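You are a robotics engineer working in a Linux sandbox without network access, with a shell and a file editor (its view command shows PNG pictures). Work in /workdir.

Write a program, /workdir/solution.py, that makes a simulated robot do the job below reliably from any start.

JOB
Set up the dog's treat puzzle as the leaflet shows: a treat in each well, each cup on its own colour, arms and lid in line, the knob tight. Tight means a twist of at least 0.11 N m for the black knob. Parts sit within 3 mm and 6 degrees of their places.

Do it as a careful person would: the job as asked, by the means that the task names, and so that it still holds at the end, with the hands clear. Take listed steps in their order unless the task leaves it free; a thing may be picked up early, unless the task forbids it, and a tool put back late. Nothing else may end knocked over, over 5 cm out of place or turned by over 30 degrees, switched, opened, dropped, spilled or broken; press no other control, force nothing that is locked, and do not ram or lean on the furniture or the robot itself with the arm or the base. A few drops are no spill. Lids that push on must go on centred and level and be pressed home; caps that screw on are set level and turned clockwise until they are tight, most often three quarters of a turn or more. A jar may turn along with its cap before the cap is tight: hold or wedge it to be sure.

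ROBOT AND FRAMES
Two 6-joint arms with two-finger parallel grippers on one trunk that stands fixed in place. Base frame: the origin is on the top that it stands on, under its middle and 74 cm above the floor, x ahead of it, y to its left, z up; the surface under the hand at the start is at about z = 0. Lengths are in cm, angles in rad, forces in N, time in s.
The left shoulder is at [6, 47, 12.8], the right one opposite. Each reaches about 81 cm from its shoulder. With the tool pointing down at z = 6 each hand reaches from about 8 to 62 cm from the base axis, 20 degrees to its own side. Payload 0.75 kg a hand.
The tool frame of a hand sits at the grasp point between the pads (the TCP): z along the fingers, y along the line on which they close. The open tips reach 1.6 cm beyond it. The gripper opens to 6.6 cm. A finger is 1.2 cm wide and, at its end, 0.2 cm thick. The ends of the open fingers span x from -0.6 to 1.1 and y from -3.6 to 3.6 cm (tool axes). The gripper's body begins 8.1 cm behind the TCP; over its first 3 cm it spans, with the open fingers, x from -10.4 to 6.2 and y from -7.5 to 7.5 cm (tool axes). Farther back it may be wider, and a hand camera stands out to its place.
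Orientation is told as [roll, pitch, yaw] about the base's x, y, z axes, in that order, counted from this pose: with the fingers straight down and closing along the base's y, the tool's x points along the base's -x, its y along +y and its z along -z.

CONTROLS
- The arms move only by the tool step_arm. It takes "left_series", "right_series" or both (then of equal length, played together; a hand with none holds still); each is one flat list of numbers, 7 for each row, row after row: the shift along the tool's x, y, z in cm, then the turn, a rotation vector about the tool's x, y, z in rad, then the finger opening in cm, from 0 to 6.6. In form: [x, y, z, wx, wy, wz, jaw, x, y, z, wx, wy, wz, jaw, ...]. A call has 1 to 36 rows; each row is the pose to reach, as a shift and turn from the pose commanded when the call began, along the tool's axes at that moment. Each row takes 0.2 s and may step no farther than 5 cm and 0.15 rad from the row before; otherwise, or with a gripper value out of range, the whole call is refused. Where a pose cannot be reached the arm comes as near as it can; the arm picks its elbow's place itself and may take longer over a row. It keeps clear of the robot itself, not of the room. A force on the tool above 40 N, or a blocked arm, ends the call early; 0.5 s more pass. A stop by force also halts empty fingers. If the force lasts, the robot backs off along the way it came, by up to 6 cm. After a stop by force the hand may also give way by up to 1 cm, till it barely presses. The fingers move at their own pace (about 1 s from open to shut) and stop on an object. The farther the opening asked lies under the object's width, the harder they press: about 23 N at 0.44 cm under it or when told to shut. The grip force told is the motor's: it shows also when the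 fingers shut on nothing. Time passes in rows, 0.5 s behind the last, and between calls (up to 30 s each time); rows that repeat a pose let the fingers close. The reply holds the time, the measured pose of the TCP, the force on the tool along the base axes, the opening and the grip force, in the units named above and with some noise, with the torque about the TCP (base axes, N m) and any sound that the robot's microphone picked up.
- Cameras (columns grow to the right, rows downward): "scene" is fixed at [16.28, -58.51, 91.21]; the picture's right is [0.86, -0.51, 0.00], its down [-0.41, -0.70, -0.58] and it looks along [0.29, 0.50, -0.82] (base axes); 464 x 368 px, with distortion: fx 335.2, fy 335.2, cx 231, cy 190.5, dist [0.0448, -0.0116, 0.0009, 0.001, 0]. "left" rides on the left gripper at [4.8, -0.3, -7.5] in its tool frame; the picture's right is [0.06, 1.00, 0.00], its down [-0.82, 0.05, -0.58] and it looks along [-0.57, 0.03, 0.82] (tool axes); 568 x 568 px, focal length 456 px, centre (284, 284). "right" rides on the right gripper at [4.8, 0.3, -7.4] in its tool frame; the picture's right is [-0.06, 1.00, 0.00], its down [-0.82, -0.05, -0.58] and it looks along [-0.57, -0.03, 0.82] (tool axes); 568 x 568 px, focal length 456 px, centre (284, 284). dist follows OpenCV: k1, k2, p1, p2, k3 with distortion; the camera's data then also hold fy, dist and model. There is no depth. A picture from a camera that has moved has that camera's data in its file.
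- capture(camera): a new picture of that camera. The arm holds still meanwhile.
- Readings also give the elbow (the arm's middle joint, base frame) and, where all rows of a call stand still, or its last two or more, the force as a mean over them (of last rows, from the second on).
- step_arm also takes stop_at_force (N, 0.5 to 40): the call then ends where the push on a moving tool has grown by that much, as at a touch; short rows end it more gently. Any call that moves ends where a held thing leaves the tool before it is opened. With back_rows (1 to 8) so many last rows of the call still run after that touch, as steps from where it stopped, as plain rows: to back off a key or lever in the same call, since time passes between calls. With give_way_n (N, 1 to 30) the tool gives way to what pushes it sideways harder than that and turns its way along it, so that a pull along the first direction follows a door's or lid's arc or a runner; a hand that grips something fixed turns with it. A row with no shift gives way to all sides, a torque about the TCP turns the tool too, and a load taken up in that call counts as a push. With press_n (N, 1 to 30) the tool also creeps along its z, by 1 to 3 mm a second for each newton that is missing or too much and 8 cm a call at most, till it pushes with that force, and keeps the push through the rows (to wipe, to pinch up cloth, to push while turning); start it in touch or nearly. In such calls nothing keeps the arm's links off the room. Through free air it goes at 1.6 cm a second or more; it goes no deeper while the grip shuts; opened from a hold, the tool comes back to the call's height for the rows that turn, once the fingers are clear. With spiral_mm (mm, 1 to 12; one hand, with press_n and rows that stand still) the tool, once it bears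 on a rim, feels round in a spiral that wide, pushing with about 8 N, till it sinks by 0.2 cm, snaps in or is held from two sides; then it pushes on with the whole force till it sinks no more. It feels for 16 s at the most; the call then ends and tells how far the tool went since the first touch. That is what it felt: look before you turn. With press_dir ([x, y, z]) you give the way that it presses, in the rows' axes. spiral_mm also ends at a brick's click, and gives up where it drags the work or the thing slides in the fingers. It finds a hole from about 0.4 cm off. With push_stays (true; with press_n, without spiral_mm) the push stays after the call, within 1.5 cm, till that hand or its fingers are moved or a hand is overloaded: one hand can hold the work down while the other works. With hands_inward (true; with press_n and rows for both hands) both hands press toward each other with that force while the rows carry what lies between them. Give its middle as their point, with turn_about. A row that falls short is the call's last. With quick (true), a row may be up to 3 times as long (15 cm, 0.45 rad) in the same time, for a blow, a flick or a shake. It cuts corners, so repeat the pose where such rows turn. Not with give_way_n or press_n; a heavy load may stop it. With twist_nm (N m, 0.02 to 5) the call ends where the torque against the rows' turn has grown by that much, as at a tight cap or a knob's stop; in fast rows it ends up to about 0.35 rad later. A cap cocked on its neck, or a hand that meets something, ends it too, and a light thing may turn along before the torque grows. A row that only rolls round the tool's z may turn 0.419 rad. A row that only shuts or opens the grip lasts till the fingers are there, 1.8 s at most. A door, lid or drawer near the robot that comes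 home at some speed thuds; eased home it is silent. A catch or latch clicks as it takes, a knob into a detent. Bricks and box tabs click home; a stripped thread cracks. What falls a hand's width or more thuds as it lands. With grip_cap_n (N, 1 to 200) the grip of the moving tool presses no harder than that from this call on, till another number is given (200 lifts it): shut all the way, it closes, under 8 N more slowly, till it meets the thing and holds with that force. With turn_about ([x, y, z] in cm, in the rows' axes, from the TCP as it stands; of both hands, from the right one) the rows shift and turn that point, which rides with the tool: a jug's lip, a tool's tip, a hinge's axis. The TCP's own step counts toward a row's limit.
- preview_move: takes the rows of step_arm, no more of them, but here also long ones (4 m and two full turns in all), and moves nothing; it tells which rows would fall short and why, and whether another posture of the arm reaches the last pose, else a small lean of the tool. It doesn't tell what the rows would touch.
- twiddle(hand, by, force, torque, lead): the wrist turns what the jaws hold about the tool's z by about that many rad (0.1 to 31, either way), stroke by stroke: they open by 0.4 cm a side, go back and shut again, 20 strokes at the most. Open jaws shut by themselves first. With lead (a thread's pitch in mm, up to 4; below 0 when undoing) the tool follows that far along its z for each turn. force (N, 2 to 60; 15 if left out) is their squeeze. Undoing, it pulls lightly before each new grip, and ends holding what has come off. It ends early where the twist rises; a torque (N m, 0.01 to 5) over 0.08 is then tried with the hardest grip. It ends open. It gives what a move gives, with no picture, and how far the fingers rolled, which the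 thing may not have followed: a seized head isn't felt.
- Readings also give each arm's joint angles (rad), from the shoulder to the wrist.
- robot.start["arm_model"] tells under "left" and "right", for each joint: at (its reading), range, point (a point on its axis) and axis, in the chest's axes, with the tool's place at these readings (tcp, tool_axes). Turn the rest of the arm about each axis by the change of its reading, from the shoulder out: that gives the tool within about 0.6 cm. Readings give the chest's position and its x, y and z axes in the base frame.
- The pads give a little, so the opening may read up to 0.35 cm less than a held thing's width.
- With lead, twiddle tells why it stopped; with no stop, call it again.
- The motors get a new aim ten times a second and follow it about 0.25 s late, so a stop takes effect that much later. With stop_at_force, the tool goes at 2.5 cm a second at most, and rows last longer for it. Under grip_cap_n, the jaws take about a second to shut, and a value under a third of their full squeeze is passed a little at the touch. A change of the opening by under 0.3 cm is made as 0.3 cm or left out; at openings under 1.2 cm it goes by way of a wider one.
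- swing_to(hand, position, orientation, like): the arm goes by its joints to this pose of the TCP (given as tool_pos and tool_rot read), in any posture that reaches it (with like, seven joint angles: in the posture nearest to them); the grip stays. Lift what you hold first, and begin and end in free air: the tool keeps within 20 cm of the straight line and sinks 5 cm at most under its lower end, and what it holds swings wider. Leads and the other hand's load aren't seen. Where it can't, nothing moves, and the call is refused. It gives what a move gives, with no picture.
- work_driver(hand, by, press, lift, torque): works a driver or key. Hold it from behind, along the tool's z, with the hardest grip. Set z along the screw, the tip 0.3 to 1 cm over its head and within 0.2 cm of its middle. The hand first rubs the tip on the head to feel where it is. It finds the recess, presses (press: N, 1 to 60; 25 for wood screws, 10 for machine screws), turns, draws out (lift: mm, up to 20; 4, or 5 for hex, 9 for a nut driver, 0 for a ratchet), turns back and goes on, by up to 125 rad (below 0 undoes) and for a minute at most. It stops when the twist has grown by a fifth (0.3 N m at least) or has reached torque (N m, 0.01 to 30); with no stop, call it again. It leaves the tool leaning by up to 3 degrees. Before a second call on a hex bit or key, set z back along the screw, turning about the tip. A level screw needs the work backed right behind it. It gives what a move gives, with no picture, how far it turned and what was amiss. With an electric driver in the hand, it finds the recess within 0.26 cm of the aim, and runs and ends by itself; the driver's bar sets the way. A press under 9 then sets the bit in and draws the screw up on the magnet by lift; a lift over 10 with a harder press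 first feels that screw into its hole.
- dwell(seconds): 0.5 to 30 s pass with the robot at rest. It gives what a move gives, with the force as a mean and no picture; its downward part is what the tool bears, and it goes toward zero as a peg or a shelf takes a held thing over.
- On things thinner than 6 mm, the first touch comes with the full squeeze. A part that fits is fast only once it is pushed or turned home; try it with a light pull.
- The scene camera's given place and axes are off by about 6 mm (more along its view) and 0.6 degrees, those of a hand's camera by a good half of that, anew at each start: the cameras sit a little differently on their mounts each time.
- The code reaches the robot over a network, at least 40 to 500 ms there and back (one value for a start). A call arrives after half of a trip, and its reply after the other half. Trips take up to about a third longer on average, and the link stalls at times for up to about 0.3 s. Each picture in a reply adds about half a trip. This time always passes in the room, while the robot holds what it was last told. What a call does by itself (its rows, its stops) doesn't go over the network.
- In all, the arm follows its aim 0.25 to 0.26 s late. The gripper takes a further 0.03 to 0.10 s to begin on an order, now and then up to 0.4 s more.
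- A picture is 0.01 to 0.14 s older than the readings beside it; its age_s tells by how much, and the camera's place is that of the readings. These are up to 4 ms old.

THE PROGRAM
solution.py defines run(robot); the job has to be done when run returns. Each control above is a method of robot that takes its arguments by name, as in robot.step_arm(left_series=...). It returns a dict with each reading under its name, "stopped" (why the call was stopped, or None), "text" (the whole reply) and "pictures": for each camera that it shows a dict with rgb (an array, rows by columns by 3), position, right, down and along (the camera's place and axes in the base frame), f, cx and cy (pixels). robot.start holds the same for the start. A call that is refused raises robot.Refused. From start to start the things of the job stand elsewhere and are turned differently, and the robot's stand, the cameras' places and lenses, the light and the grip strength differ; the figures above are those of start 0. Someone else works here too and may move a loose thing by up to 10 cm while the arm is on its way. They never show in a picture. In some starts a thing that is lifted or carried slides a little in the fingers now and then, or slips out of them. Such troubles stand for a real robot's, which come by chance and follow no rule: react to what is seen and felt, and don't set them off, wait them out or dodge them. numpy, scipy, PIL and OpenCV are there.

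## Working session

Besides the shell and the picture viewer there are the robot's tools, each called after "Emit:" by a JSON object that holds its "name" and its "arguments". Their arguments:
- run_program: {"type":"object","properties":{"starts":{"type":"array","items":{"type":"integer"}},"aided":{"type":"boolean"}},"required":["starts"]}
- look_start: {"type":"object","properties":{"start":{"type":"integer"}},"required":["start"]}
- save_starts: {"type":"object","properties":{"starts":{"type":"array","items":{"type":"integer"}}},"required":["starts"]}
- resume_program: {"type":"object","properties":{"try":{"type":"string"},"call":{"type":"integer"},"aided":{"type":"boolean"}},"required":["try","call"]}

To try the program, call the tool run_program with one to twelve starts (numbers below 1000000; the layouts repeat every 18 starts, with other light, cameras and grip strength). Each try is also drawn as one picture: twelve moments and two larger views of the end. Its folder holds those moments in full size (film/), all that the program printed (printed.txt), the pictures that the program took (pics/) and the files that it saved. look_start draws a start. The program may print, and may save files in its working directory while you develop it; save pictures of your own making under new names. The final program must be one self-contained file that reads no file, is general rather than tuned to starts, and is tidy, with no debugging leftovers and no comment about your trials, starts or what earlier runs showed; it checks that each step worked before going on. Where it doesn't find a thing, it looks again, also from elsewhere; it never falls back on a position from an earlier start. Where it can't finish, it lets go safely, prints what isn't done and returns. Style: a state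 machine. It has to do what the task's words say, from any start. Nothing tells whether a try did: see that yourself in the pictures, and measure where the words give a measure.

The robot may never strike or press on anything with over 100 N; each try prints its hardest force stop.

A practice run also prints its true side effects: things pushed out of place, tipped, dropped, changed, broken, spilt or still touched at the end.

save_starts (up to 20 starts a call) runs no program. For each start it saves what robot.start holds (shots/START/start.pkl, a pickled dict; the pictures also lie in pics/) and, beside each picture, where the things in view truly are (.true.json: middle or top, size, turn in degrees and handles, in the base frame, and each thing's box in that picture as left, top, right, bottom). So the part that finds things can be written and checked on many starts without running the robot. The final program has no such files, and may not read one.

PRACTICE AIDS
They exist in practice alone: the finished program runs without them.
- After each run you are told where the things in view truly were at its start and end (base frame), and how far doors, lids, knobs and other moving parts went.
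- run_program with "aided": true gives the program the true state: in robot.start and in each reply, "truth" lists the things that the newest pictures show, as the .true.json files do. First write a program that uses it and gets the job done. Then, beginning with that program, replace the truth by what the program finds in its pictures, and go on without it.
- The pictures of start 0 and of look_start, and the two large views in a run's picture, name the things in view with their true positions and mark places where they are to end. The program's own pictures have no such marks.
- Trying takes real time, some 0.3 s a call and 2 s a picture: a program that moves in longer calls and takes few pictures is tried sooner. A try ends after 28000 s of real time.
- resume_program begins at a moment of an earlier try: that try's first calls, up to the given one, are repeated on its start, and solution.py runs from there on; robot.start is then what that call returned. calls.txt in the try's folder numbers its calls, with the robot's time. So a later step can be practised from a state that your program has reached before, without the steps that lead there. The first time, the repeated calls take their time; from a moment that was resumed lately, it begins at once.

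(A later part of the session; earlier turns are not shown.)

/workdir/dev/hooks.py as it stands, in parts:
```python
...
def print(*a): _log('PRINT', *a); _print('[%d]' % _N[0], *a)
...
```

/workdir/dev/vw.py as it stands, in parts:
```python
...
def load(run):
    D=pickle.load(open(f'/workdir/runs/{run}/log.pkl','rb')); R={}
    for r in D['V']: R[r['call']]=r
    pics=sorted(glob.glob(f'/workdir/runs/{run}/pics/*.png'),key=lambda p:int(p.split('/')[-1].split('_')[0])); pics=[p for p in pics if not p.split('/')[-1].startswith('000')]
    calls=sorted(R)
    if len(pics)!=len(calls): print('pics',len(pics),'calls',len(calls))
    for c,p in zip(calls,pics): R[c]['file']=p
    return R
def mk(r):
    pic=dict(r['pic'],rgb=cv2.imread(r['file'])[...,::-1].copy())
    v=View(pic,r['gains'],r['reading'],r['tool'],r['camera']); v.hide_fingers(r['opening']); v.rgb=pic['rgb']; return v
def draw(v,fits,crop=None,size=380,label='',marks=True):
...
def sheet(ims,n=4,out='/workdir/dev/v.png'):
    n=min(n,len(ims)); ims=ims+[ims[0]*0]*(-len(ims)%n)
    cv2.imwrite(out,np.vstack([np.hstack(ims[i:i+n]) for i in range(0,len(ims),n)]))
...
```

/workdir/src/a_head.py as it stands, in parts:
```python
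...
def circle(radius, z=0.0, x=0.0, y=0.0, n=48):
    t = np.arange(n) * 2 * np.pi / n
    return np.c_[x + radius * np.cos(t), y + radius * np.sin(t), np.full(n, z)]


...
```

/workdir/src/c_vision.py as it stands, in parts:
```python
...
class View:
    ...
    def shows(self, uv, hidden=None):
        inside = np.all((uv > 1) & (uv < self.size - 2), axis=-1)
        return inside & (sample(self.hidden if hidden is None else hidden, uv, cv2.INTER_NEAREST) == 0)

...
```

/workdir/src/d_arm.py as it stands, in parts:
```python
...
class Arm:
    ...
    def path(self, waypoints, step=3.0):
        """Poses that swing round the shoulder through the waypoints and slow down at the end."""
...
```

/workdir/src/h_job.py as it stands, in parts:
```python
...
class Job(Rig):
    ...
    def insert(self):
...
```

```bash
cd /workdir && cat src/c_vision.py
```

```text
# ---------------------------------------------------------------- vision

TABLE_TINT = np.array([0.80, 0.91, 1.0])


def sample(image, uv, how=cv2.INTER_LINEAR):
    """Image values at an array of pixels that has two or three axes."""
    grid = np.asarray(uv, np.float32)
    if grid.ndim == 2:
        return sample(image, grid[:, None], how)[:, 0]
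    return cv2.remap(image, grid, None, how, borderMode=cv2.BORDER_REPLICATE)


def table_gains(pictures):
    """White balance that gives the table, which fills most of these pictures, its own tint."""
    pixels = np.vstack([p["rgb"][:300:4, 120:450:4].reshape(-1, 3) for p in pictures]).astype(float)
    pixels = pixels[(pixels.min(1) > 70) & (pixels.max(1) < 245)]
    gains = TABLE_TINT / np.median(pixels / pixels[:, 2:], axis=0)
    return gains / gains.mean()


def colour_masks(image):
    """Which pixels may belong to each colour of thing; glare makes all of them paler."""
    soft = cv2.GaussianBlur(image, (0, 0), 0.8)
    h, s, v = cv2.split(cv2.cvtColor(soft, cv2.COLOR_RGB2HSV))
    warmth = (soft[..., 0] + 1) / (soft[..., 2] + 1)
    table = (h > 185) & (h < 240) & (warmth < 0.94) & (s < 0.37) & (v > 45)
    bright = np.percentile(v, 80)
    level = np.median(v[table & (v > 0.5 * bright)]) if np.mean(table & (v > 0.5 * bright)) > 0.03 else 0.8 * bright
    lit = v > 28
    return {
        "table": table & (v > 0.42 * level),
        "red": lit & ((h < 15) | (h > 340)) & (s > np.where(v > 200, 0.22, 0.36)),
        "orange": lit & (h > 6) & (h < np.where(v > 225, 46, 36)) & (s > np.interp(h, [29, 35], [0.3, 0.38])),
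        "brown": lit & (h > 8) & (h < 36) & (s > 0.33),
        "wood": ((h > 22) & (h < 70) & (s > 0.14) & (v > 0.4 * level)) | ((warmth > 0.99) & (s < 0.2) & (v > 200)),
        "yellow": lit & (h > 39) & (h < 68) & (s > np.interp(h, [42, 50, 57], [0.55, 0.38, 0.27])),
        "green": lit & (h > 90) & (h < 160) & (s > 0.2),
        "teal": lit & (h > 160) & (h < 194) & (s > 0.2),
        "blue": lit & (h > 202) & (h < 235) & (s > 0.39),
        "purple": lit & (h > 250) & (h < 305) & (s > 0.17),
        "pale": (warmth > np.where(v > 225, 0.915, 0.95)) & (s < 0.22) & (v > 0.75 * level),
        "dark": (v < 0.25 * level) | ((v < 0.58 * level) & (s < 0.2)),
    }


class View:
    """A picture with the poses of its camera and of the tool that carries it."""

    def __init__(self, picture, gains, reading, tool, camera):
        self.reading, self.tool, self.camera = reading, tool, camera
        self.image = np.minimum(picture["rgb"] * gains, 255 * gains.min()).astype(np.float32)
        self.focal = picture["f"]
        self.centre = np.array([picture["cx"], picture["cy"]]) - 0.5
        self.size = np.array(self.image.shape[1::-1])
        self.masks = {name: mask.astype(np.float32) for name, mask in colour_masks(self.image).items()}
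        self.hidden = np.zeros(self.image.shape[:2], np.uint8)

    def project(self, points):
        q = (points - self.camera[0]) @ self.camera[1]
        return q[..., :2] / np.maximum(q[..., 2:], 0.5) * self.focal + self.centre

    def on_plane(self, uv, z):
        rays = np.c_[(uv - self.centre) / self.focal, np.ones(len(uv))] @ self.camera[1].T
        return self.camera[0] + rays * ((z - self.camera[0][2]) / np.minimum(rays[:, 2:], -0.05))

    def cover(self, points, margin=0, onto=None):
        """Mask of the convex body with these points."""
        mask = np.zeros_like(self.hidden) if onto is None else onto
        hull = cv2.convexHull(np.clip(self.project(points), -8000, 8000).round().astype(np.int32))
        cv2.fillConvexPoly(mask, hull, 1)
        if margin:
            cv2.polylines(mask, [hull], True, 1, 2 * margin)
        return mask

    def hide_fingers(self, opening):
        for side in (-1, 1):
            edge = finger_edge(opening, side)
            far = np.vstack([edge[0] + 0.95 * (edge[0] - edge[1]), edge[4] + 1.6 * (edge[4] - edge[3])])
            self.cover(apply(self.tool, np.vstack([edge, far, far + [0.0, 3.0 * side, 0.0]])), 4, self.hidden)

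    def shows(self, uv, hidden=None):
        inside = np.all((uv > 1) & (uv < self.size - 2), axis=-1)
        return inside & (sample(self.hidden if hidden is None else hidden, uv, cv2.INTER_NEAREST) == 0)

    def jacobian(self, points, normals, pivot):
        """How points move along picture normals when they are shifted, and turned about a pivot."""
        q = (points - self.camera[0]) @ self.camera[1]
        g = np.c_[normals, -(normals * q[:, :2]).sum(1) / q[:, 2]] * (self.focal / q[:, 2:])
        g = g @ self.camera[1].T
        return np.c_[g, np.cross(points - pivot, g)]


def loop_edges(view, loop, count):
    """Even samples of a closed convex loop of points, with outward normals in the picture."""
    loop = np.vstack([loop, loop[:1]])
    along = np.r_[0.0, np.cumsum(norm(np.diff(loop, axis=0), axis=1))]
    at = (np.arange(count) + 0.5) / count * along[-1]
    points, ahead = (np.column_stack([np.interp(t, along, c) for c in loop.T]) for t in (at, at + 1e-3))
    front = (points - view.camera[0]) @ view.camera[1][:, 2] > 1.5
    uv = view.project(points)
    step = view.project(ahead) - uv
    normals = np.c_[step[:, 1], -step[:, 0]] / (norm(step, axis=1, keepdims=True) + 1e-12)
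    normals *= np.sign(((uv - uv.mean(0)) * normals).sum(1))[:, None]
    return points[front], normals[front]


def model_edges(view, shape, pose):
    """Groups (points, normals, colour inside or None, is the outline) that the thing should show."""
    body = apply(pose, shape.hull if shape.outline is None else shape.outline)
    hull = cv2.convexHull(view.project(body).astype(np.float32), returnPoints=False)[:, 0]
    points, normals = loop_edges(view, body[hull], 60 if shape.is_round else 140)
    if shape.spots:
        top = points[:, 2] > pose[0][2] + 0.8 * shape.height
        points, normals = points[top], normals[top]
    groups = [(points, normals, shape.colour, True)]
    for x, radius in shape.holes:
        groups.append((*loop_edges(view, apply(pose, circle(radius, shape.height, x)), 36), None, False))
    for x, y, colour in shape.spots:
        groups.append((*loop_edges(view, apply(pose, circle(SPOT_RADIUS, shape.height, x, y)), 48), colour, False))
    return [group for group in groups if len(group[0])]


def edge_offsets(view, uv, normals, colour, reach, is_fine, hidden):
    """Where the edge lies along each normal: (offset in pixels, is in view, was found)."""
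    steps = np.linspace(-reach, reach, 4 * int(reach) + 1)
    line = uv[:, None] + steps[None, :, None] * normals[:, None]
    seen = view.shows(line, hidden).all(1)
    if colour is not None:
        share = sample(view.masks[colour], line)
        starts, ends = share[:, :3].max(1) > 0.5, share[:, -2:].max(1) < 0.5
    if colour is None or is_fine:
        profile = sample(view.image, line)
        outer = profile[:, -2:].mean(1)
        contrast = profile[:, :2].mean(1) - outer
        if colour not in (None, "pale", "dark"):    # blind to shadows on the ground
            contrast -= outer * ((contrast * outer).sum(1) / ((outer ** 2).sum(1) + 1))[:, None]
        size = norm(contrast, axis=1)
        share = np.clip(np.einsum("nsc,nc->ns", profile - outer[:, None], contrast) / (size[:, None] ** 2 + 1e-6), 0, 1)
        found = size > (22 if colour is None else np.where(starts, np.where(ends, 8, 16), 40))
    else:
        share, found = np.maximum.accumulate(share[:, ::-1], axis=1)[:, ::-1], starts & ends
    return (share.mean(1) - 0.5) * (2 * reach + 0.5), seen, seen & found


@dataclass
class Fit:
    shape: Shape
    pose: tuple
    twist: np.ndarray           # shift and turn from the guess, about the pivot
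    information: np.ndarray     # of the twist, from the picture alone
    seen: float                 # share of the model's edges that is in view
    match: float                # share of those that the picture bears out

    def slack(self, lever):
        """How far the picture leaves a thing open to slide or, at a lever, to turn on its plane."""
        scale = np.array([1.0, 1.0, 1 / lever])
        planar = self.information[np.ix_([0, 1, 5], [0, 1, 5])] * np.outer(scale, scale)
        return max(np.linalg.eigvalsh(planar)[0], 1e-6) ** -0.5


def fit_shape(view, shape, guess, spread, reach=14, axes=np.eye(3), pivot=None, hidden=None):
    """Moves a shape from a guessed pose onto its edges in the picture.

    spread holds the expected errors of the guess: three shifts and three turns along axes.
    """
    pivot = guess[0] if pivot is None else pivot
    basis = np.kron(np.eye(2), axes)
    prior = np.diag(np.r_[np.zeros(6), 1 / 0.4 ** 2])
    prior[:6, :6] = basis @ np.diag(1 / np.square(spread)) @ basis.T
    state, pose = np.zeros(7), guess    # the seventh is how much the outline is blurred outward
    rough = round(shape.roughness * view.focal / norm(guess[0] + shape.height * UP - view.camera[0]))
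    if shape.colour is None:
        reach = min(reach, 0.3 * np.ptp(view.project(apply(guess, shape.hull)), axis=0).min())
    for window in [r for r in (28, 20, 14, 14, 9, 6, 4) if r <= reach] + [4, 3, 3]:
        is_fine, window = window < 5, window + rough
        rows, offsets, seen, found = [], [], [], []
        for points, normals, colour, is_outline in model_edges(view, shape, pose):
            uv = view.project(points)
            if colour is None and window > max(6, 0.3 * np.ptp(uv, axis=0).min()):
                continue
            offset, in_view, ok = edge_offsets(view, uv, normals, colour, window, is_fine, hidden)
            rows.append(np.c_[view.jacobian(points, normals, pivot + state[:3]), np.full(len(points), is_outline)])
            offsets.append(offset - state[6] * is_outline)
            seen.append(in_view)
            found.append(ok)
        if not rows:
            return Fit(shape, guess, np.zeros(6), np.zeros((6, 6)), 0.0, 0.0)
        rows, offsets, seen, found = map(np.concatenate, (rows, offsets, seen, found))
        step, noise = np.zeros(7), max(1.0, window / 5, rough)
        for scale in (window, window / 2, window / 4, window / 4):
            weights = found / (1 + ((offsets - rows @ step) / (scale + rough)) ** 2) / noise ** 2
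            information = rows.T @ (rows * weights[:, None])
            step = np.linalg.solve(information + prior, rows.T @ (weights * offsets) - prior @ state)
        state += step
        turn = rexp(state[3:6])
        pose = pivot + state[:3] + turn @ (guess[0] - pivot), turn @ guess[1]
    good = found & (np.abs(offsets - rows @ step) < 1.3 + rough)
    information = information[:6, :6] - np.outer(information[:6, 6], information[6, :6]) / (information + prior)[6, 6]
    return Fit(shape, pose, state[:6], information, seen.mean(), good.sum() / max(seen.sum(), 1))


def blobs(view, colour, z, least_area, hidden):
    """Patches of a colour, each as points on the plane at height z, with its area there."""
    mask = cv2.morphologyEx(np.uint8(view.masks[colour] * (hidden == 0)), cv2.MORPH_OPEN, np.ones((3, 3)))
    for contour in cv2.findContours(mask, cv2.RETR_CCOMP, cv2.CHAIN_APPROX_NONE)[0]:
        if len(contour) > 24 and cv2.contourArea(contour, True) < 0:
            rim = np.float32(view.on_plane(contour[:, 0].astype(float), z)[:, :2])
            area = cv2.contourArea(rim)
            if area > least_area and np.abs(rim).max() < 110:
                yield rim, area


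def share_of(view, colour, points, hidden=None):
    """Share of those points in view that show a colour; 0 if there are hardly any."""
    uv = view.project(points)
    seen = view.shows(uv, hidden)
    return sample(view.masks[colour], uv)[seen].mean() if seen.sum() >= 4 else 0.0


def share_around(view, colour, shape, pose, hidden):
    """Share of a colour in a band round a thing."""
    body = apply(pose, shape.hull)
    width = max(2, round(0.5 * view.focal / norm(pose[0] - view.camera[0])))
    band = (view.cover(body, 2 * width) > view.cover(body, width)) & (hidden == 0)
    return view.masks[colour][band].mean() if band.any() else 0.0


def share_within(view, colour, shape, pose, hidden):
    inside = view.cover(apply(pose, shape.hull)) > hidden
    return view.masks[colour][inside].sum() / max(inside.sum(), 1)


def standout(view, fit, hidden):
    """How much more of a part's colour there is within its outline than round it."""
    thing = fit.shape.colour, fit.shape, fit.pose
    return share_within(view, *thing, hidden) - share_around(view, *thing, hidden)


def is_wrong_way_round(view, fit, hidden):
    """Whether a hollow part shows a dark mouth where it should be shut, or the other way round."""
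    for end, is_open in fit.shape.ends:
        end = compose(fit.pose, end)
        rings = view.project(np.array([apply(end, circle(radius)) for radius in fit.shape.mouth]))
        seen, sight = view.shows(rings, hidden).all(0), view.camera[0] - end[0]
        if seen.sum() > 12 and sight @ end[1][:, 2] > 0.3 * norm(sight):
            rim, inside = sample(view.image, rings[:, seen]).max(-1)
            return (np.percentile(inside, 15) < 0.56 * np.median(rim)) != is_open
    return False


def fit_resting(view, shape, guess, slack, hidden, may_lean):
    """Fits a thing at rest that is expected within slack of a pose."""
    reach = view.focal * min(slack, 0.9) / norm(guess[0] - view.camera[0])
    rise, tilt = (0.8 * slack, 0.2 * slack) if may_lean else (0.15, 1e-3)
    spread = [2 * slack, 2 * slack, rise, tilt, tilt, 1e-3 if shape.is_round else 0.3 * slack]
    fit = fit_shape(view, shape, guess, spread, reach, hidden=hidden)
    is_sound = lean(fit.pose[1]) < 0.6 and not is_wrong_way_round(view, fit, hidden)
    return fit if is_sound else replace(fit, match=0.0)


def fit_sunk_treat(view, seat, hidden):
    """Fits the top of a treat in its well: an even brown disc within a gap of another shade."""
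    def distinctness(pose):
        rings = [view.project(apply(pose, circle(radius, SUNK_TREAT.height))) for radius in (0.6, 1.05, 1.28)]
        seen = view.shows(np.array(rings), hidden).all(0)
        core, inner, outer = (sample(view.image, ring)[seen] for ring in rings)
        inside, outside = (np.minimum(norm(ring - core, axis=1) / (norm(core, axis=1) + 1), 0.3) for ring in (inner, outer))
        return (outside - inside).sum() / max(seen.sum(), 16)

    guesses = [compose(seat, upright(x, y, 0.0)) for x, y in product(np.linspace(-0.4, 0.4, 9), repeat=2)]
    fit = fit_shape(view, SUNK_TREAT, max(guesses, key=distinctness), [0.2, 0.2, 0.15, 0.003, 0.003, 0.003], 4, hidden=hidden)
    is_brown = share_of(view, "brown", apply(fit.pose, circle(0.7, SUNK_TREAT.height)), hidden) > 0.6
    return fit if is_brown and fit.match > 0.8 else replace(fit, match=0.0)


def find_parts(view, name, z, hidden, has_fallen=False):
    """Fits of all parts of a kind that the picture shows at height z; fallen ones may lean or be tipped."""
    shape = SHAPES[name]
    footprint = 4 * shape.half_length * shape.half_width
    level = shape.height * (1.0 if shape.outline is not None else 0.6)
    fits = []
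    for rim, area in blobs(view, shape.colour, z + level, 0.3 * footprint, hidden):
        (x, y), (a, b), angle = cv2.minAreaRect(rim)
        if area > 4 * footprint or max(a, b) > 2 * shape.half_length + 3 * shape.height:
            continue
        yaw, unseen = np.radians(angle + 90 * (b > a)), shape.half_length - max(a, b) / 2
        shifts = (-unseen, 0.0, unseen) if unseen > 0.4 and not shape.is_round else (0.0,)
        guesses = [(shape, upright(x + shift * np.cos(yaw), y + shift * np.sin(yaw), z, yaw)) for shift in shifts]
        guesses += [(other, upright(x, y, z, turn)) for other in TIPPED.get(name, []) if has_fallen
                    for turn in np.arange(1 if other.is_round else 12) * np.pi / 6]
        best, score = None, 0.7 if has_fallen else 0.6
        for may_lean, (posture, guess) in product((False, True)[:1 + has_fallen], guesses):
            doubt = 0.12 * may_lean + 0.04 * posture.is_tipped
            if score < 0.97 - doubt:
                fit = fit_resting(view, posture, guess, 1.0, hidden, may_lean)
                is_likely = fit.seen > (0.65 if doubt else 0.45) and -0.7 < fit.twist[2] < (3.0 if may_lean else 0.7)
                if is_likely and fit.match - doubt > score:
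                    best, score = fit, fit.match - doubt
        fits += [best] if best else []
    return fits


def board_spots(view, hidden):
    """The coloured discs on wood: (area, middle, place on the board)."""
    for colour, place in SPOTS.items():
        for rim, area in blobs(view, colour, BOARD_TOP, 7.0, hidden):
            middle, radius = cv2.minEnclosingCircle(rim)
            if radius < 5.5 and share_of(view, "wood", circle(radius + 0.4, BOARD_TOP, *middle), hidden) > 0.45:
                yield area, np.array(middle), np.array(place)


def guess_board(spots):
    """Board poses that pairs of discs suggest."""
    spots = sorted(spots, key=lambda spot: -spot[0])
    for i, (_, a, place_a) in enumerate(spots):
        for _, b, place_b in spots[:i]:
            apart, true_apart = complex(*(a - b)), complex(*(place_a - place_b))
            if abs(true_apart) > 0 and abs(abs(apart / true_apart) - 1) < 0.2:
                yaw = np.angle(apart / true_apart)
                yield upright(*((a + b) / 2 - rz(yaw)[:2, :2] @ (place_a + place_b) / 2), 0.0, yaw)


def fit_mount(view, opening):
    """The camera's shift on its mount, from the outline of the open fingers; None if unclear.

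    The view has the tool frame for its world.
    """
    grey = view.image.max(2)
    home, shift, share = view.camera, np.zeros(3), np.linspace(0.08, 0.92, 16)[:, None]
    for reach in (45, 30, 15, 8, 4, 3, 3):
        view.camera = home[0] + shift, home[1]
        rows, offsets = [], []
        for side in (-1, 1):
            corners = finger_edge(opening, side)
            for k in (0, 2, 3):
                a, b = corners[k], corners[k + 1]
                points = a + share * (b - a)
                step = np.diff(view.project(np.array([a, b])), axis=0)[0]
                normals = np.tile(side * np.array([-step[1], step[0]]) / norm(step), (len(points), 1))
                steps = np.linspace(-reach, reach, 4 * reach + 1)
                line = view.project(points)[:, None] + steps[None, :, None] * normals[:, None]
                profile = sample(grey, line)
                dark, light = profile[:, :2].mean(1, keepdims=True), profile[:, -2:].mean(1, keepdims=True)
                ok = view.shows(line).all(1) & (dark[:, 0] < 0.55 * light[:, 0]) & (light[:, 0] > 70)
                inside = np.clip((light - profile) / (light - dark + 1e-6), 0, 1)
                inside = inside > 0.5 if reach > 4 else inside
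                rows.append(-view.jacobian(points, normals, np.zeros(3))[ok, :3])
                offsets.append(((inside.mean(1) - 0.5) * (2 * reach + 0.5))[ok])
        rows, offsets, step = np.vstack(rows), np.concatenate(offsets), np.zeros(3)
        for scale in (reach, reach / 2, reach / 4):
            weights = 1 / (1 + ((offsets - rows @ step) / scale) ** 2)
            step = np.linalg.solve(rows.T @ (rows * weights[:, None]) + 5 * np.eye(3), rows.T @ (weights * offsets))
        shift += step
    return shift if np.sum(np.abs(offsets - rows @ step) < 1.2) > 55 else None
```

```bash
cd /workdir && cat src/d_arm.py; cat dev/sum.sh; cat dev/build.py; ls runs | tail -14
```

```text
# ---------------------------------------------------------------- the arms

class Arm:
    """Kinematics of one arm, in the frame of its own readings."""

    LEAST_BEND = 0.24

    def __init__(self, start, name):
        model = start["arm_model"][name]
        points = np.array(model["point"])
        upper = points[3] - points[1]
        self.shoulder = points[1] + start["chest position"]
        self.upper, self.fore, self.hand = norm(upper), norm(points[5] - points[3]), norm(model["tcp"] - points[5])
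        self.bend = np.arctan2(np.cross(UP, upper) @ model["axis"][1], upper[2]) - model["at"][1]
        self.limits = np.array(model["range"])[[0, 1, 3, 4, 5, 6]]
        self.side = np.sign(self.shoulder[1])

    def forward(self, q):
        swivel = rz(q[0])
        fore = swivel @ ry(q[1] + q[2])
        tool = fore @ rz(q[3]) @ ry(q[4]) @ rz(q[5])
        upper = swivel @ ry(q[1] + self.bend)
        return self.shoulder + self.upper * upper[:, 2] + self.fore * fore[:, 2] + self.hand * tool[:, 2], tool

    def inverse(self, pose):
        wrist = pose[0] - self.hand * pose[1][:, 2] - self.shoulder
        cosine = (wrist @ wrist - self.upper ** 2 - self.fore ** 2) / (2 * self.upper * self.fore)
        elbow = np.arccos(np.clip(cosine, -1.0, 1.0))
        swivel = np.arctan2(wrist[1], wrist[0])
        lift = (np.arctan2(norm(wrist[:2]), wrist[2]) - self.bend
                - np.arctan2(self.fore * np.sin(elbow), self.upper + self.fore * np.cos(elbow)))
        w = (rz(swivel) @ ry(lift + elbow + self.bend)).T @ pose[1]
        return np.array([swivel, lift, elbow + self.bend, np.arctan2(w[1, 2], w[0, 2]),
                         np.arccos(np.clip(w[2, 2], -1.0, 1.0)), np.arctan2(w[2, 1], -w[2, 0])])

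    def margin(self, q):
        """How far the joints are from their limits and the elbow from being stretched."""
        elbow = 0.4 * (q[2] - self.bend - self.LEAST_BEND)
        return min((q - self.limits[:, 0]).min(), (self.limits[:, 1] - q).min(), elbow)

    def loads(self, q):
        """Levers of the weight about shoulder and elbow, as shares of the longest."""
        fore, hand = np.sin(q[1] + q[2]), np.sin(q[1] + q[2] + q[4])
        return np.array([0.55 * np.sin(q[1] + self.bend) + 0.35 * fore + 0.1 * hand, 0.8 * fore + 0.2 * hand])

    def crowds_foot(self, tool):
        """The robot keeps a low gripper off the arm's foot; only the camera's side may come close."""
        body = tool[0] - 7.0 * tool[1][:, 2]
        is_narrow = abs(wrap(heading(tool[1]) - self.azimuth(body))) < 0.15 and tool[1][2, 0] > -0.01
        return norm((body - self.shoulder)[:2]) < (15.5 if is_narrow else 18.3)

    def azimuth(self, point):
        return np.arctan2(point[1] - self.shoulder[1], point[0] - self.shoulder[0])

    def to_polar(self, pose):
        """Azimuth and radius about the shoulder, height, heading from the azimuth, and lean."""
        azimuth, yaw = self.azimuth(pose[0]), heading(pose[1])
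        return np.r_[azimuth, norm((pose[0] - self.shoulder)[:2]), pose[0][2], wrap(yaw - azimuth),
                     rlog(rz(-yaw) @ pose[1] @ DOWN)]

    def from_polar(self, v):
        position = np.r_[self.shoulder[:2] + v[1] * np.array([np.cos(v[0]), np.sin(v[0])]), v[2]]
        return position, rz(v[0] + v[3]) @ rexp(v[4:]) @ DOWN

    def outlook(self, azimuth, radius, z, tilt):
        return self.from_polar(np.r_[azimuth, radius, z, 0.0, 0.0, -tilt, 0.0])

    def within_reach(self, pose, spare=0.0):
        """The pose, drawn in towards the shoulder as far as the arm's length demands."""
        wrist = pose[0] - self.hand * pose[1][:, 2] - self.shoulder
        longest = (self.upper + self.fore) * np.cos(self.LEAST_BEND / 2) - spare
        excess = norm(wrist[:2]) - np.sqrt(max(longest ** 2 - wrist[2] ** 2, 100.0))
        return pose[0] - max(excess, 0.0) * np.r_[wrist[:2], 0.0] / norm(wrist[:2]), pose[1]

    def path(self, waypoints, step=3.0):
        """Poses that swing round the shoulder through the waypoints and slow down at the end."""
        corners = [self.to_polar(pose) for pose in waypoints]
        points = corners[:1]
        for a, b in zip(corners, corners[1:]):
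            d = b - a
            rows = max(norm([d[0] * max(a[1], b[1]), d[1], d[2]]) / step, (abs(d[0] + d[3]) + norm(d[4:])) / 0.09)
            points += list(np.linspace(a, b, int(np.ceil(rows - 1e-3)) + 1)[1:])
        points = points + corners[-1:] if len(points) == 1 else points
        points.insert(-1, 0.3 * points[-2] + 0.7 * points[-1])
        return [self.within_reach(self.from_polar(v)) for v in points[1:]]


class Friction:
    """Kalman filter over how far an arm's joints trail their command.

    Per joint: the middle of its dead band, and the band's width as a share of the usual.
    """

    SLIP = np.array([2.0, 3.0, 3.0, 2.5, 2.5, 2.5]) / 1000
    SPREAD = np.array([4.0, 12.0, 8.0, 4.0, 5.0, 4.0]) / 1000

    def __init__(self, arm):
        self.arm = arm
        self.state = np.r_[np.zeros(6), np.ones(6)]
        self.cov = np.diag(np.r_[self.SPREAD, [0.3] * 6] ** 2)

    def usual(self, q):
        """Middle and half width of the dead bands; both grow with the arm's reach."""
        radius = norm((self.arm.forward(q)[0] - self.arm.shoulder)[:2])
        middle = [0.0, np.interp(radius, [25, 60], [-1.0, -28.0]), 0.0, 0.0, 0.0, 0.0]
        band = [4.5, np.interp(radius, [25, 52], [7.0, 12.0]), 7.5, 3.0, 3.5, 4.5]
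        return np.array(middle) / 1000, np.array(band) / 1000

    def lag(self, q, way):
        middle, band = self.usual(q)
        return middle + self.state[:6] + way * band * self.state[6:]

    def reset(self):
        self.state[:6], self.cov[:6], self.cov[:, :6] = 0.0, 0.0, 0.0
        self.cov[:6, :6] = np.diag(2 * self.SPREAD) ** 2

    def learn(self, start, q, aim, way):
        """Takes in a move from start to q, which drove the joints the given ways towards aim."""
        self.cov[:6, :6] += np.diag(self.SPREAD ** 2 * (0.01 + norm(q - start) ** 2))
        surprise = aim - q - self.lag(q, way)
        driven = (way != 0) & ((way * (q - start) > 0.002) | (way * surprise > 0))
        stretch = 0.04 / (self.arm.upper * np.sin(max(q[2] - self.arm.bend, 0.2) / 2))
        play = stretch * np.array([0.0, -0.5, 1.0, 0.0, -0.5, 0.0])
        noise = (np.diag(self.SLIP ** 2) + np.outer(play, play))[np.ix_(driven, driven)]
        slope = np.c_[np.eye(6), np.diag(way * self.usual(q)[1])][driven]
        gain = self.cov @ slope.T @ np.linalg.inv(slope @ self.cov @ slope.T + noise)
        self.state += gain @ surprise[driven]
        self.state[6:] = np.clip(self.state[6:], 0.3, 2.5)
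        self.cov -= gain @ slope @ self.cov


class Calibration:
    """Kalman filter over the errors of both arms and the pose of the board.

    Per arm: six joint offsets, two sags, the shift of its foot, and shift and turn of its camera.
    """

    SPREAD = np.r_[0.02, 0.012, 0.012, 0.05, 0.025, 0.05, 0.01, 0.01, 0.3, 0.3, 0.2, [0.04] * 3, [0.006] * 3]
    VIEW_NOISE = np.diag(np.square([0.04] * 3 + [0.002] * 3))
    BOARD_DRIFT = (0.05, 0.05, 0.002)
    SIZE = len(SPREAD)

    def __init__(self):
        self.state = np.zeros(2 * self.SIZE + 3)
        self.cov = np.diag(np.square(np.r_[self.SPREAD, self.SPREAD, 1.0, 1.0, 1.0]))
        self.board_has_moved = False

    def of(self, index, state=None):
        return (self.state if state is None else state)[index * self.SIZE:(index + 1) * self.SIZE]

    @property
    def board(self):
        x, y, yaw = self.state[-3:]
        return upright(x, y, 0.0, yaw)

    def update(self, hand, view, fit, known):
        """Takes in a fit of the board, made about the view's tool point; False if it makes no sense."""
        pivot, camera = view.tool[0], view.camera
        weight = fit.information @ np.linalg.inv(np.eye(6) + self.VIEW_NOISE @ fit.information)

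        def miss(state):
            x, y, yaw = state[-3:]
            expected = compose(camera, compose(invert(hand.poses(view.reading, state)[1]), upright(x, y, 0.0, yaw)))
            change = compose(fit.pose, invert(expected))
            return np.r_[apply(change, pivot) - pivot, rlog(change[1])]

        for has_moved in (False, True)[not known:]:
            prior, cov = self.state.copy(), self.cov.copy()
            if has_moved:
                prior[-3:] = *fit.pose[0][:2], heading(fit.pose[1])
            cov[-3:, -3:] += np.diag(np.square([5.0, 5.0, 0.3] if has_moved else self.BOARD_DRIFT))
            state, firmness = prior, np.linalg.inv(cov)
            for _ in range(2):
                residual = miss(state)
                slope = np.column_stack([(residual - miss(state + 1e-4 * e)) / 1e-4 for e in np.eye(len(state))])
                cov = np.linalg.inv(firmness + slope.T @ weight @ slope)
                state = prior + cov @ slope.T @ weight @ (residual + slope @ (state - prior))
            residual = miss(state)
            self.strain = residual @ weight @ residual + (state - prior) @ firmness @ (state - prior)
            if self.strain < 50:
                self.board_has_moved |= known and has_moved
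                self.state, self.cov = state, (cov + cov.T) / 2
                view.tool, view.camera = hand.poses(view.reading)
                return True
        return False


#!/bin/bash
# sum.sh RUN [from to]: drops, sightings and setbacks
awk -v a=${2:-0} -v b=${3:-99999} '$1>=a && $1<=b' /workdir/runs/$1/log.txt | grep "DROP [a-z]* .*row\|PRINT\|adopt\|STAND_UP\|SET_ASIDE\|SQUARE\|TEXT\|Traceback\|Error" | grep -v "PRINT DROP\|heard: thud$" | cut -c1-${4:-170}
import sys,re,glob
src=''.join(open(f).read() for f in sorted(glob.glob('/workdir/src/[a-z]_*.py')))
if 'final' not in sys.argv:
    job=src[src.index('class Job'):]
    states=sorted(set(re.findall(r'(?:return|else|state =) self\.(\w+)(?![\w(.\[])',job))&set(re.findall(r'def (\w+)\(self\)',job)))
    states=sorted(set(states)|{'square','reach_knob','review','locate','finish'})
    opt=dict(a.split('=') for a in sys.argv[1:] if '=' in a)
    res=[(a.split(':')[0],int(a.split(':')[1])) for a in sys.argv[1:] if ':' in a]
    extra=open('/workdir/dev/'+opt['extra']).read() if 'extra' in opt else ''
    src+='\n_STATES = %r\n_RESUME = %r\n_STOP = %r\n_AT = %r\n_EXTRA = %r\n'%(states,res,opt.get('stop','').split(','),opt.get('at'),extra)+open('/workdir/dev/hooks.py').read()
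open('/workdir/solution.py','w').write(src)
compile(src,'s','exec'); print(len(src.split('\n')),'lines')
030_start110
030_start111
031_start103
031_start104
031_start107
031_start108
031_start112
031_start113
031_start114
031_start115
031_start116
031_start117
031_start118
031_start119
```

```bash
cd /workdir && cp -r src old/src_v7 && cat dev/ed.py dev/vw.py dev/at.py dev/snap.py; dev/sum.sh 031_start103 560 920 200; awk '$1>=540 && $1<=600' runs/031_start103/log.txt | cut -c1-180
```

```text
def sub(f,a,b):
    s=open('/workdir/src/'+f).read(); assert s.count(a)==1,(f,a,s.count(a)); open('/workdir/src/'+f,'w').write(s.replace(a,b))
"""vw.py RUN call[:crop] ... -> dev/v.png with the fits drawn"""
import pickle,sys,glob,numpy as np,cv2
exec(''.join(open('/workdir/src/'+f).read() for f in ('a_head.py','b_parts.py','c_vision.py')))
np.set_printoptions(precision=2,suppress=True,linewidth=200)
ALL={**SHAPES,'board':BOARD,'sunk':SUNK_TREAT,**{n+'/'+str(i):s for n,l in TIPPED.items() for i,s in enumerate(l)}}
def load(run):
    D=pickle.load(open(f'/workdir/runs/{run}/log.pkl','rb')); R={}
    for r in D['V']: R[r['call']]=r
    pics=sorted(glob.glob(f'/workdir/runs/{run}/pics/*.png'),key=lambda p:int(p.split('/')[-1].split('_')[0])); pics=[p for p in pics if not p.split('/')[-1].startswith('000')]
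    calls=sorted(R)
    if len(pics)!=len(calls): print('pics',len(pics),'calls',len(calls))
    for c,p in zip(calls,pics): R[c]['file']=p
    return R
def mk(r):
    pic=dict(r['pic'],rgb=cv2.imread(r['file'])[...,::-1].copy())
    v=View(pic,r['gains'],r['reading'],r['tool'],r['camera']); v.hide_fingers(r['opening']); v.rgb=pic['rgb']; return v
def draw(v,fits,crop=None,size=380,label='',marks=True):
    x0,y0,w=crop or (0,0,568); k=size/w
    im=cv2.resize(np.ascontiguousarray(v.rgb[y0:y0+w,x0:x0+w,::-1]),(size,size),interpolation=cv2.INTER_CUBIC if k>1 else cv2.INTER_AREA)
    for name,pose,match,seen,cam in fits if marks else []:
        if name is None: continue
        v.camera=cam
        for pts,n,col,_ in model_edges(v,ALL[name],pose):
            for u in (v.project(pts)+.5-[x0,y0])*k: cv2.circle(im,(int(u[0]),int(u[1])),1,(0,255,0) if match>.6 else (255,0,255),-1)
    cv2.putText(im,label,(3,13),0,.45,(255,255,255),3); cv2.putText(im,label,(3,13),0,.45,(0,0,200),1); return im
def sheet(ims,n=4,out='/workdir/dev/v.png'):
    n=min(n,len(ims)); ims=ims+[ims[0]*0]*(-len(ims)%n)
    cv2.imwrite(out,np.vstack([np.hstack(ims[i:i+n]) for i in range(0,len(ims),n)]))
if __name__=='__main__':
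    R=load(sys.argv[1]); ims=[]
    if len(sys.argv)==2:
        for c,r in R.items(): print(c,r['hand'],r['tool'][0],[(f[0],round(f[2],2)) for f in r['fits']][-3:])
        sys.exit()
    for a in sys.argv[2:]:
        marks=not a.endswith('-'); a=a.rstrip('-')
        c,*crop=a.split(':'); r=R[int(c)]; crop=[int(x) for x in crop[0].split(',')] if crop else None
        ims.append(draw(mk(r),r['fits'],crop,label=c+' '+' '.join('%s %.2f'%((f[0] or '')[:5],f[2]) for f in r['fits'][-3:]),marks=marks))
    sheet(ims)
def diag(v,shape,pose,crop=None,size=500,label='',hidden=None):
    x0,y0,w=crop or (0,0,568); k=size/w
    im=cv2.resize(np.ascontiguousarray(v.rgb[y0:y0+w,x0:x0+w,::-1]),(size,size),interpolation=cv2.INTER_CUBIC if k>1 else cv2.INTER_AREA)
    for pts,n,col,_ in model_edges(v,shape,pose):
        uv=v.project(pts); off,seen,ok=edge_offsets(v,uv,n,col,3,True,hidden)
        for u,o,s,f in zip((uv+.5-[x0,y0])*k,off,seen,ok):
            if s: cv2.circle(im,(int(u[0]),int(u[1])),2,(255,0,255) if not f else (0,255,0) if abs(o)<1.3 else (0,255,255) if o>0 else (255,128,0),-1)
    cv2.putText(im,label,(3,13),0,.45,(0,0,200),1); return im
import sys; sys.path.insert(0,'/workdir/dev')
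from vw import *
ims=[]
def add(run,lo,n,p,w):
    R=load(run)
    for c in [c for c in R if c>=lo][:n]:
        v=mk(R[c]); u=v.project(np.array(p,float)).astype(int); ww=min(568,int(w*v.focal/norm(v.camera[0]-p)))
        ims.append(draw(v,[],(int(np.clip(u[0]-ww//2,0,568-ww)),int(np.clip(u[1]-ww//2,0,568-ww)),ww),250,run[-2:]+' '+str(c)))
if __name__=='__main__':
    add('029_start5',335,3,(40.4,31.7,1.4),7); add('029_start5',368,3,(40.8,.4,3.8),7)
    add('029_start14',54,1,(54.8,44.5,.5),12); add('029_start14',90,1,(32.3,33.5,3),12)
    add('029_start0',98,2,(33.7,-1.5,4),20)
    sheet(ims,5)
import pickle,sys,glob
src=''.join(open(f).read() for f in sorted(glob.glob('/workdir/src/[a-z]_*.py')))
exec(src)
np.set_printoptions(precision=2,suppress=True,linewidth=200)
h=open('/workdir/dev/hooks.py').read(); exec(h[h.index('def _unflat'):h.index('def _wrap')])
class Rob: Refused=Exception
_D={}
def snaps(run):
    if run not in _D: _D[run]=pickle.load(open(f'/workdir/runs/{run}/log.pkl','rb'))['S']
    return _D[run]
def job(run,call,idx=-1):
    n,name,f=[s for s in snaps(run) if s[0]==call][idx]
    j=_unflat(f,Rob(),{}); j.at=name; return j
 587    TEXT step_arm stopped in row 13 (right hand): the held thing left the tool; the commanded pose is now the measured one
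 587 PRINT the right hand was stopped: stopped in row 13 (right hand): the held thing left the tool; the commanded pose is now the measured one
 670 PRINT no yellow cup can be found
 715   adopt [('green cup', [28.9, -29.8, -0.1], 'yaw 86 lean 0'), ('blue cup', [20.7, -32.3, -0.0], 'yaw 61 lean 0'), ('blue cup', [20.7, -32.3, -0.0], 'yaw 139 lean 0'), ('blue cup', [20.8, -32.3, -
 715   adopt [('green cup', [28.9, -29.8, -0.1], 'yaw 86 lean 0'), ('blue cup', [20.7, -32.3, -0.0], 'yaw 61 lean 0'), ('blue cup', [20.7, -32.3, -0.0], 'yaw 139 lean 0'), ('blue cup', [20.8, -32.3, -
 791 PRINT no yellow cup can be found
 836   adopt [('blue cup', [20.7, -32.3, -0.0], 'yaw 86 lean 0'), ('green cup', [28.9, -29.8, -0.1], 'yaw 86 lean 0'), ('blue cup', [20.7, -32.3, -0.0], 'yaw 112 lean 0'), ('blue cup', [20.7, -32.3, -
 836   adopt [('blue cup', [20.7, -32.3, -0.0], 'yaw 86 lean 0'), ('green cup', [28.9, -29.8, -0.1], 'yaw 86 lean 0'), ('blue cup', [20.7, -32.3, -0.0], 'yaw 112 lean 0'), ('blue cup', [20.7, -32.3, -
 910 PRINT no yellow cup can be found
 911 PRINT Not done: yellow cup on its colour; blue cup on its colour; green cup on its colour
 540   load seen 0.60 match 1.00 d [ 0.08  0.   -0.05] [ 0. -0. -0.] at [0.47 0.   2.37] open 2.21
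 540 CARRY  
 543   load seen 0.60 match 0.97 d [ 0.01 -0.   -0.01] [-0. -0. -0.] at [ 0.48 -0.    2.37] open 2.21
 543   board right OK seen 0.26 match 1.00 tw [-0.01 -0.02 -0.  ] [ 0.1 -0.1  0.1] slack 0.010 strain 1 [36.84  0.94] 69.4
 543   inspect lid seen 0.30 match 1.00 off [ 0.01 -0.    0.03] yaw -0.3 +-0.1
 543   inspect teal arm seen 0.17 match 1.00 off [ 0.01 -0.    0.03] yaw 0.1 +-0.2
 543   inspect orange arm seen 0.17 match 1.00 off [ 0.01 -0.02  0.03] yaw 0.3 +-0.1
 543 LOWER  right yaw 1.08 tilt 0.24 along 0.0 cost 0.00 spot None
 544     nudge z 4.30 miss [-0.02  0.05  0.13] ang 0.4 
 545   load seen 0.60 match 1.00 d [ 0.01 -0.   -0.01] [-0. -0. -0.] at [ 0.49 -0.    2.35] open 2.21
 545   board right OK seen 0.23 match 0.99 tw [0.02 0.03 0.  ] [ 0.1  0.  -0.1] slack 0.011 strain 1 [36.86  0.96] 69.3
 545   inspect lid seen 0.22 match 1.00 off [ 0.   -0.02  0.03] yaw -0.5 +-0.2
 545   inspect teal arm seen 0.17 match 1.00 off [ 0.01 -0.    0.05] yaw -0.0 +-0.1
 545   inspect orange arm seen 0.17 match 1.00 off [ 0.01 -0.03  0.05] yaw 0.3 +-0.1
 546     nudge z 3.45 miss [-0.02  0.04  0.1 ] ang 0.3 
 546   settle n=1 [-0.02  0.04  0.1 ] bias [-0.  1.  2.  5. -6. -4.]
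 546 INSERT  
 547     nudge z 2.75 miss [-0.04  0.01 -0.04] ang 0.1 T
 547   settle n=0 [-0.04  0.01 -0.04] bias [-0.  1.  2.  5. -6. -4.]
 547 RELEASE  
 548   jaw (3.1,) 3.11 calls 1 tips 3.37
 549 CHECK  
 550   board right OK seen 0.35 match 1.00 tw [ 0.   -0.05  0.01] [ 0.  -0.2 -0. ] slack 0.010 strain 2 [36.87  0.92] 69.3
 550   inspect lid seen 0.30 match 1.00 off [ 0.01 -0.02  0.03] yaw -0.3 +-0.2
 550   inspect teal arm seen 0.19 match 1.00 off [ 0.01 -0.02  0.03] yaw 0.1 +-0.1
 550   inspect orange arm seen 0.17 match 1.00 off [ 0.01 -0.04  0.03] yaw 0.3 +-0.1
 550   inspect treat seen 1.00 match 1.00 off [-0.12  0.    0.06] yaw -0.0 +-5.5
 550 NEXT_STEP  
 550 LOCATE red cup on its colour 
 550 PLAN  
 550 APPROACH  right yaw 0.30 tilt 0.00 along 0.0 cost 0.00 spot None
 553   refit red cup seen 1.00 match 0.90 tw [ 0.11 -0.   -0.03] [-0. -0.  0.]
 553 GRASP  
 554     nudge z 4.91 miss [-0.08 -0.11  0.15] ang 0.4 
 555   refit red cup seen 1.00 match 0.90 tw [-0.07 -0.    0.  ] [-0. -0.  0.]
 556     nudge z 4.21 miss [-0.08  0.05  0.07] ang 0.3 
 556   settle n=1 [-0.08  0.05  0.07] bias [ -6. -10.  -1.  -1.   3.  -9.]
 557     nudge z 2.31 miss [ 0.12 -0.01  0.07] ang 0.3 
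 558     nudge z 1.71 miss [ 0.08 -0.02  0.08] ang 0.2 
 558   settle n=1 [ 0.08 -0.02  0.08] bias [-6. -7. -4. -3.  6. -9.]
 559   jaw (10.0,) 4.48 calls 1 tips 1.59
 561   load seen 0.72 match 1.00 d [-0.02 -0.01 -0.03] [ 0.  -0.1 -0. ] at [ 0.13 -0.01  3.24] open 4.48
 561 CARRY  
 564   load seen 0.72 match 1.00 d [ 0.01  0.01 -0.02] [ 0. -0. -0.] at [ 0.14 -0.    3.23] open 4.48
 564   board right OK seen 0.35 match 1.00 tw [-0.04  0.02  0.05] [-0.1  0.  -0. ] slack 0.009 strain 2 [36.86  0.93] 69.3
 564   inspect lid seen 0.28 match 0.98 off [-0.01 -0.02  0.  ] yaw -0.2 +-0.1
 564   inspect teal arm seen 0.17 match 0.86 off [-0.    0.03  0.01] yaw 0.1 +-0.1
 564   inspect orange arm seen 0.12 match 1.00 off [0.01 0.   0.01] yaw 0.5 +-0.2
 564 LOWER  right yaw 1.34 tilt 0.00 along 0.0 cost 0.24 spot None
 565     nudge z 5.20 miss [-0.18  0.11 -0.07] ang 0.4 
 566   load seen 0.72 match 0.91 d [-0.   -0.01  0.01] [ 0.1 -0.   0. ] at [ 0.14 -0.01  3.23] open 4.48
 566   board right OK seen 0.32 match 1.00 tw [0.01 0.02 0.04] [-0.   0.   0.1] slack 0.008 strain 1 [36.86  0.95] 69.3
 566   inspect lid seen 0.14 match 1.00 off [-0.02  0.   -0.02] yaw -0.1 +-0.2
 566   inspect teal arm seen 0.19 match 0.94 off [-0.    0.04  0.02] yaw 0.1 +-0.1
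 566   inspect orange arm seen 0.19 match 1.00 off [0.01 0.   0.02] yaw 0.3 +-0.1
 567     nudge z 4.35 miss [ 0.03 -0.15  0.  ] ang 0.9 
 568     nudge z 4.35 miss [0.23 0.19 0.23] ang 1.1 
 569     nudge z 4.35 miss [-0.04 -0.12  0.27] ang 0.8 
 570     nudge z 4.35 miss [ 0.04 -0.02  0.12] ang 0.9 
 570   settle n=4 [ 0.04 -0.02  0.12] bias [-1.  4. -2.  3. -3. -1.]
 570 INSERT  
 571     nudge z 3.10 miss [-0.05 -0.02  0.02] ang 0.4 T
 572     nudge z 2.20 miss [-0.05 -0.02 -0.06] ang 0.5 T
 572 RELEASE  
 573   jaw (5.8999999999999995,) 5.88 calls 1 tips 3.57
 574 CHECK  
 575   board right OK seen 0.47 match 1.00 tw [-0.01 -0.01  0.05] [-0.   0.1 -0.1] slack 0.008 strain 2 [36.85  0.94] 69.3
 575   inspect lid seen 0.43 match 1.00 off [-0.08  0.    0.  ] yaw -0.2 +-0.1
 575   inspect teal arm seen 0.22 match 0.89 off [-0.05  0.03 -0.02] yaw 0.1 +-0.1
 575   inspect orange arm seen 0.22 match 1.00 off [-0.    0.01  0.01] yaw 0.3 +-0.1
 575   inspect red cup seen 0.32 match 1.00 off [ 0.   -0.03 -0.14] yaw 7.5 +-5.6
 575 NEXT_STEP  
 575 LOCATE yellow cup on its colour 
 575 PLAN  
 575 APPROACH  right yaw 1.25 tilt 0.00 along 0.0 cost 0.00 spot [16.  1.  0.]
 578   refit yellow cup seen 1.00 match 0.83 tw [ 0.01 -0.02 -0.06] [ 0. -0.  0.]
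 578 GRASP  
 579     nudge z 4.90 miss [ 0.13 -0.02  0.16] ang 0.6 
 580   refit yellow cup seen 1.00 match 0.82 tw [-0.01  0.01  0.01] [ 0. -0.  0.]
 581     nudge z 4.21 miss [-0.08  0.02  0.02] ang 0.4 
 581   settle n=1 [-0.08  0.02  0.02] bias [ 2. -4. -6. 10.  1. -3.]
 582     nudge z 2.31 miss [-0.03 -0.06 -0.08] ang 0.3 
 583     nudge z 1.71 miss [-0.04 -0.08  0.01] ang 0.3 
 583   settle n=1 [-0.04 -0.08  0.01] bias [ 2. -2. -6.  9.  3. -3.]
 584   jaw (10.0,) 4.51 calls 1 tips 1.56
 586   load seen 0.72 match 1.00 d [-0.11 -0.01 -0.02] [ 0. -0. -0.] at [ 0.14 -0.01  3.23] open 4.51
 586 CARRY  
 587    TEXT step_arm stopped in row 13 (right hand): the held thing left the tool; the commanded pose is now the measured one
 587 PRINT the right hand was stopped: stopped in row 13 (right hand): the held thing left the tool; the commanded pose is now the measured one
 587 RECOVER  
 589   jaw (1.8599999999999999,) 1.9 calls 1 tips 7.25
 590 NEXT_STEP  
 590 LOCATE yellow cup on its colour 
 595   board left OK seen 0.08 match 1.00 tw [0.05 0.02 0.04] [-0.  -0.   0.1] slack 0.572 strain 1 [36.89  0.94] 69.3
 598   board left OK seen 0.00 match 0.00 tw [0. 0. 0.] [0. 0. 0.] slack 1000.000 strain 1 [36.89  0.94] 69.3
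 600   board left OK seen 0.00 match 0.00 tw [0. 0. 0.] [0. 0. 0.] slack 1000.000 strain 1 [36.89  0.94] 69.3
```

```bash
cd /workdir && cat > dev/t1.py <<'EOF'
import sys; sys.path.insert(0,'/workdir/dev')
from vw import *
R=load('031_start103'); p=np.array([7.4,2.8,2.0]); ims=[]
for c in R:
    if c<587: continue
    r=R[c]
    q=(p-r['camera'][0])@r['camera'][1]
    uv=q[:2]/q[2]*456+284
    if q[2]>0 and (uv>-10).all() and (uv<578).all():
        v=mk(r); print(c,r['hand'],uv,norm(q), v.shows(uv[None])[0])
        if len(ims)<12:
            im=draw(v,[],None,300,str(c)); cv2.circle(im,tuple((uv*300/568).astype(int).tolist()),14,(0,0,255),1); ims.append(im)
sheet(ims,4)
EOF
python3 dev/t1.py
```

```text
595 left [135.87  95.8 ] 29.07334836512658 True
606 left [172.5  371.01] 42.18085932604697 False
614 left [ 37.63 176.36] 40.069757946944435 True
625 left [ 33.26 502.11] 41.72360329966237 False
652 right [412.71 429.15] 44.98589982724089 False
660 right [561.53 265.42] 41.18317819339547 False
670 right [571.69 577.31] 44.764631116116746 False
681 left [178.38 366.28] 44.59451752956286 False
692 right [400.41 413.81] 47.757996114095185 False
726 right [409.84 433.83] 44.83763338647918 False
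734 right [561.33 257.81] 41.1940402933732 False
772 left [170.4  377.34] 41.83349599821389 False
780 left [ 32.2  185.67] 39.43965808597467 True
791 left [ 30.09 507.52] 41.47382309726067 False
802 left [180.53 358.07] 45.10710805174194 False
813 right [397.35 413.03] 47.77606237489868 False
847 right [408.02 433.4 ] 44.94642185950778 False
855 right [561.12 256.95] 40.98135730889688 False
865 right [567.3 564.8] 44.96189317457026 False
892 left [173.24 376.06] 41.842759687349044 False
900 left [ 29.67 189.87] 39.260671587249725 True
910 left [ 31.75 498.75] 41.64754501826769 False
```

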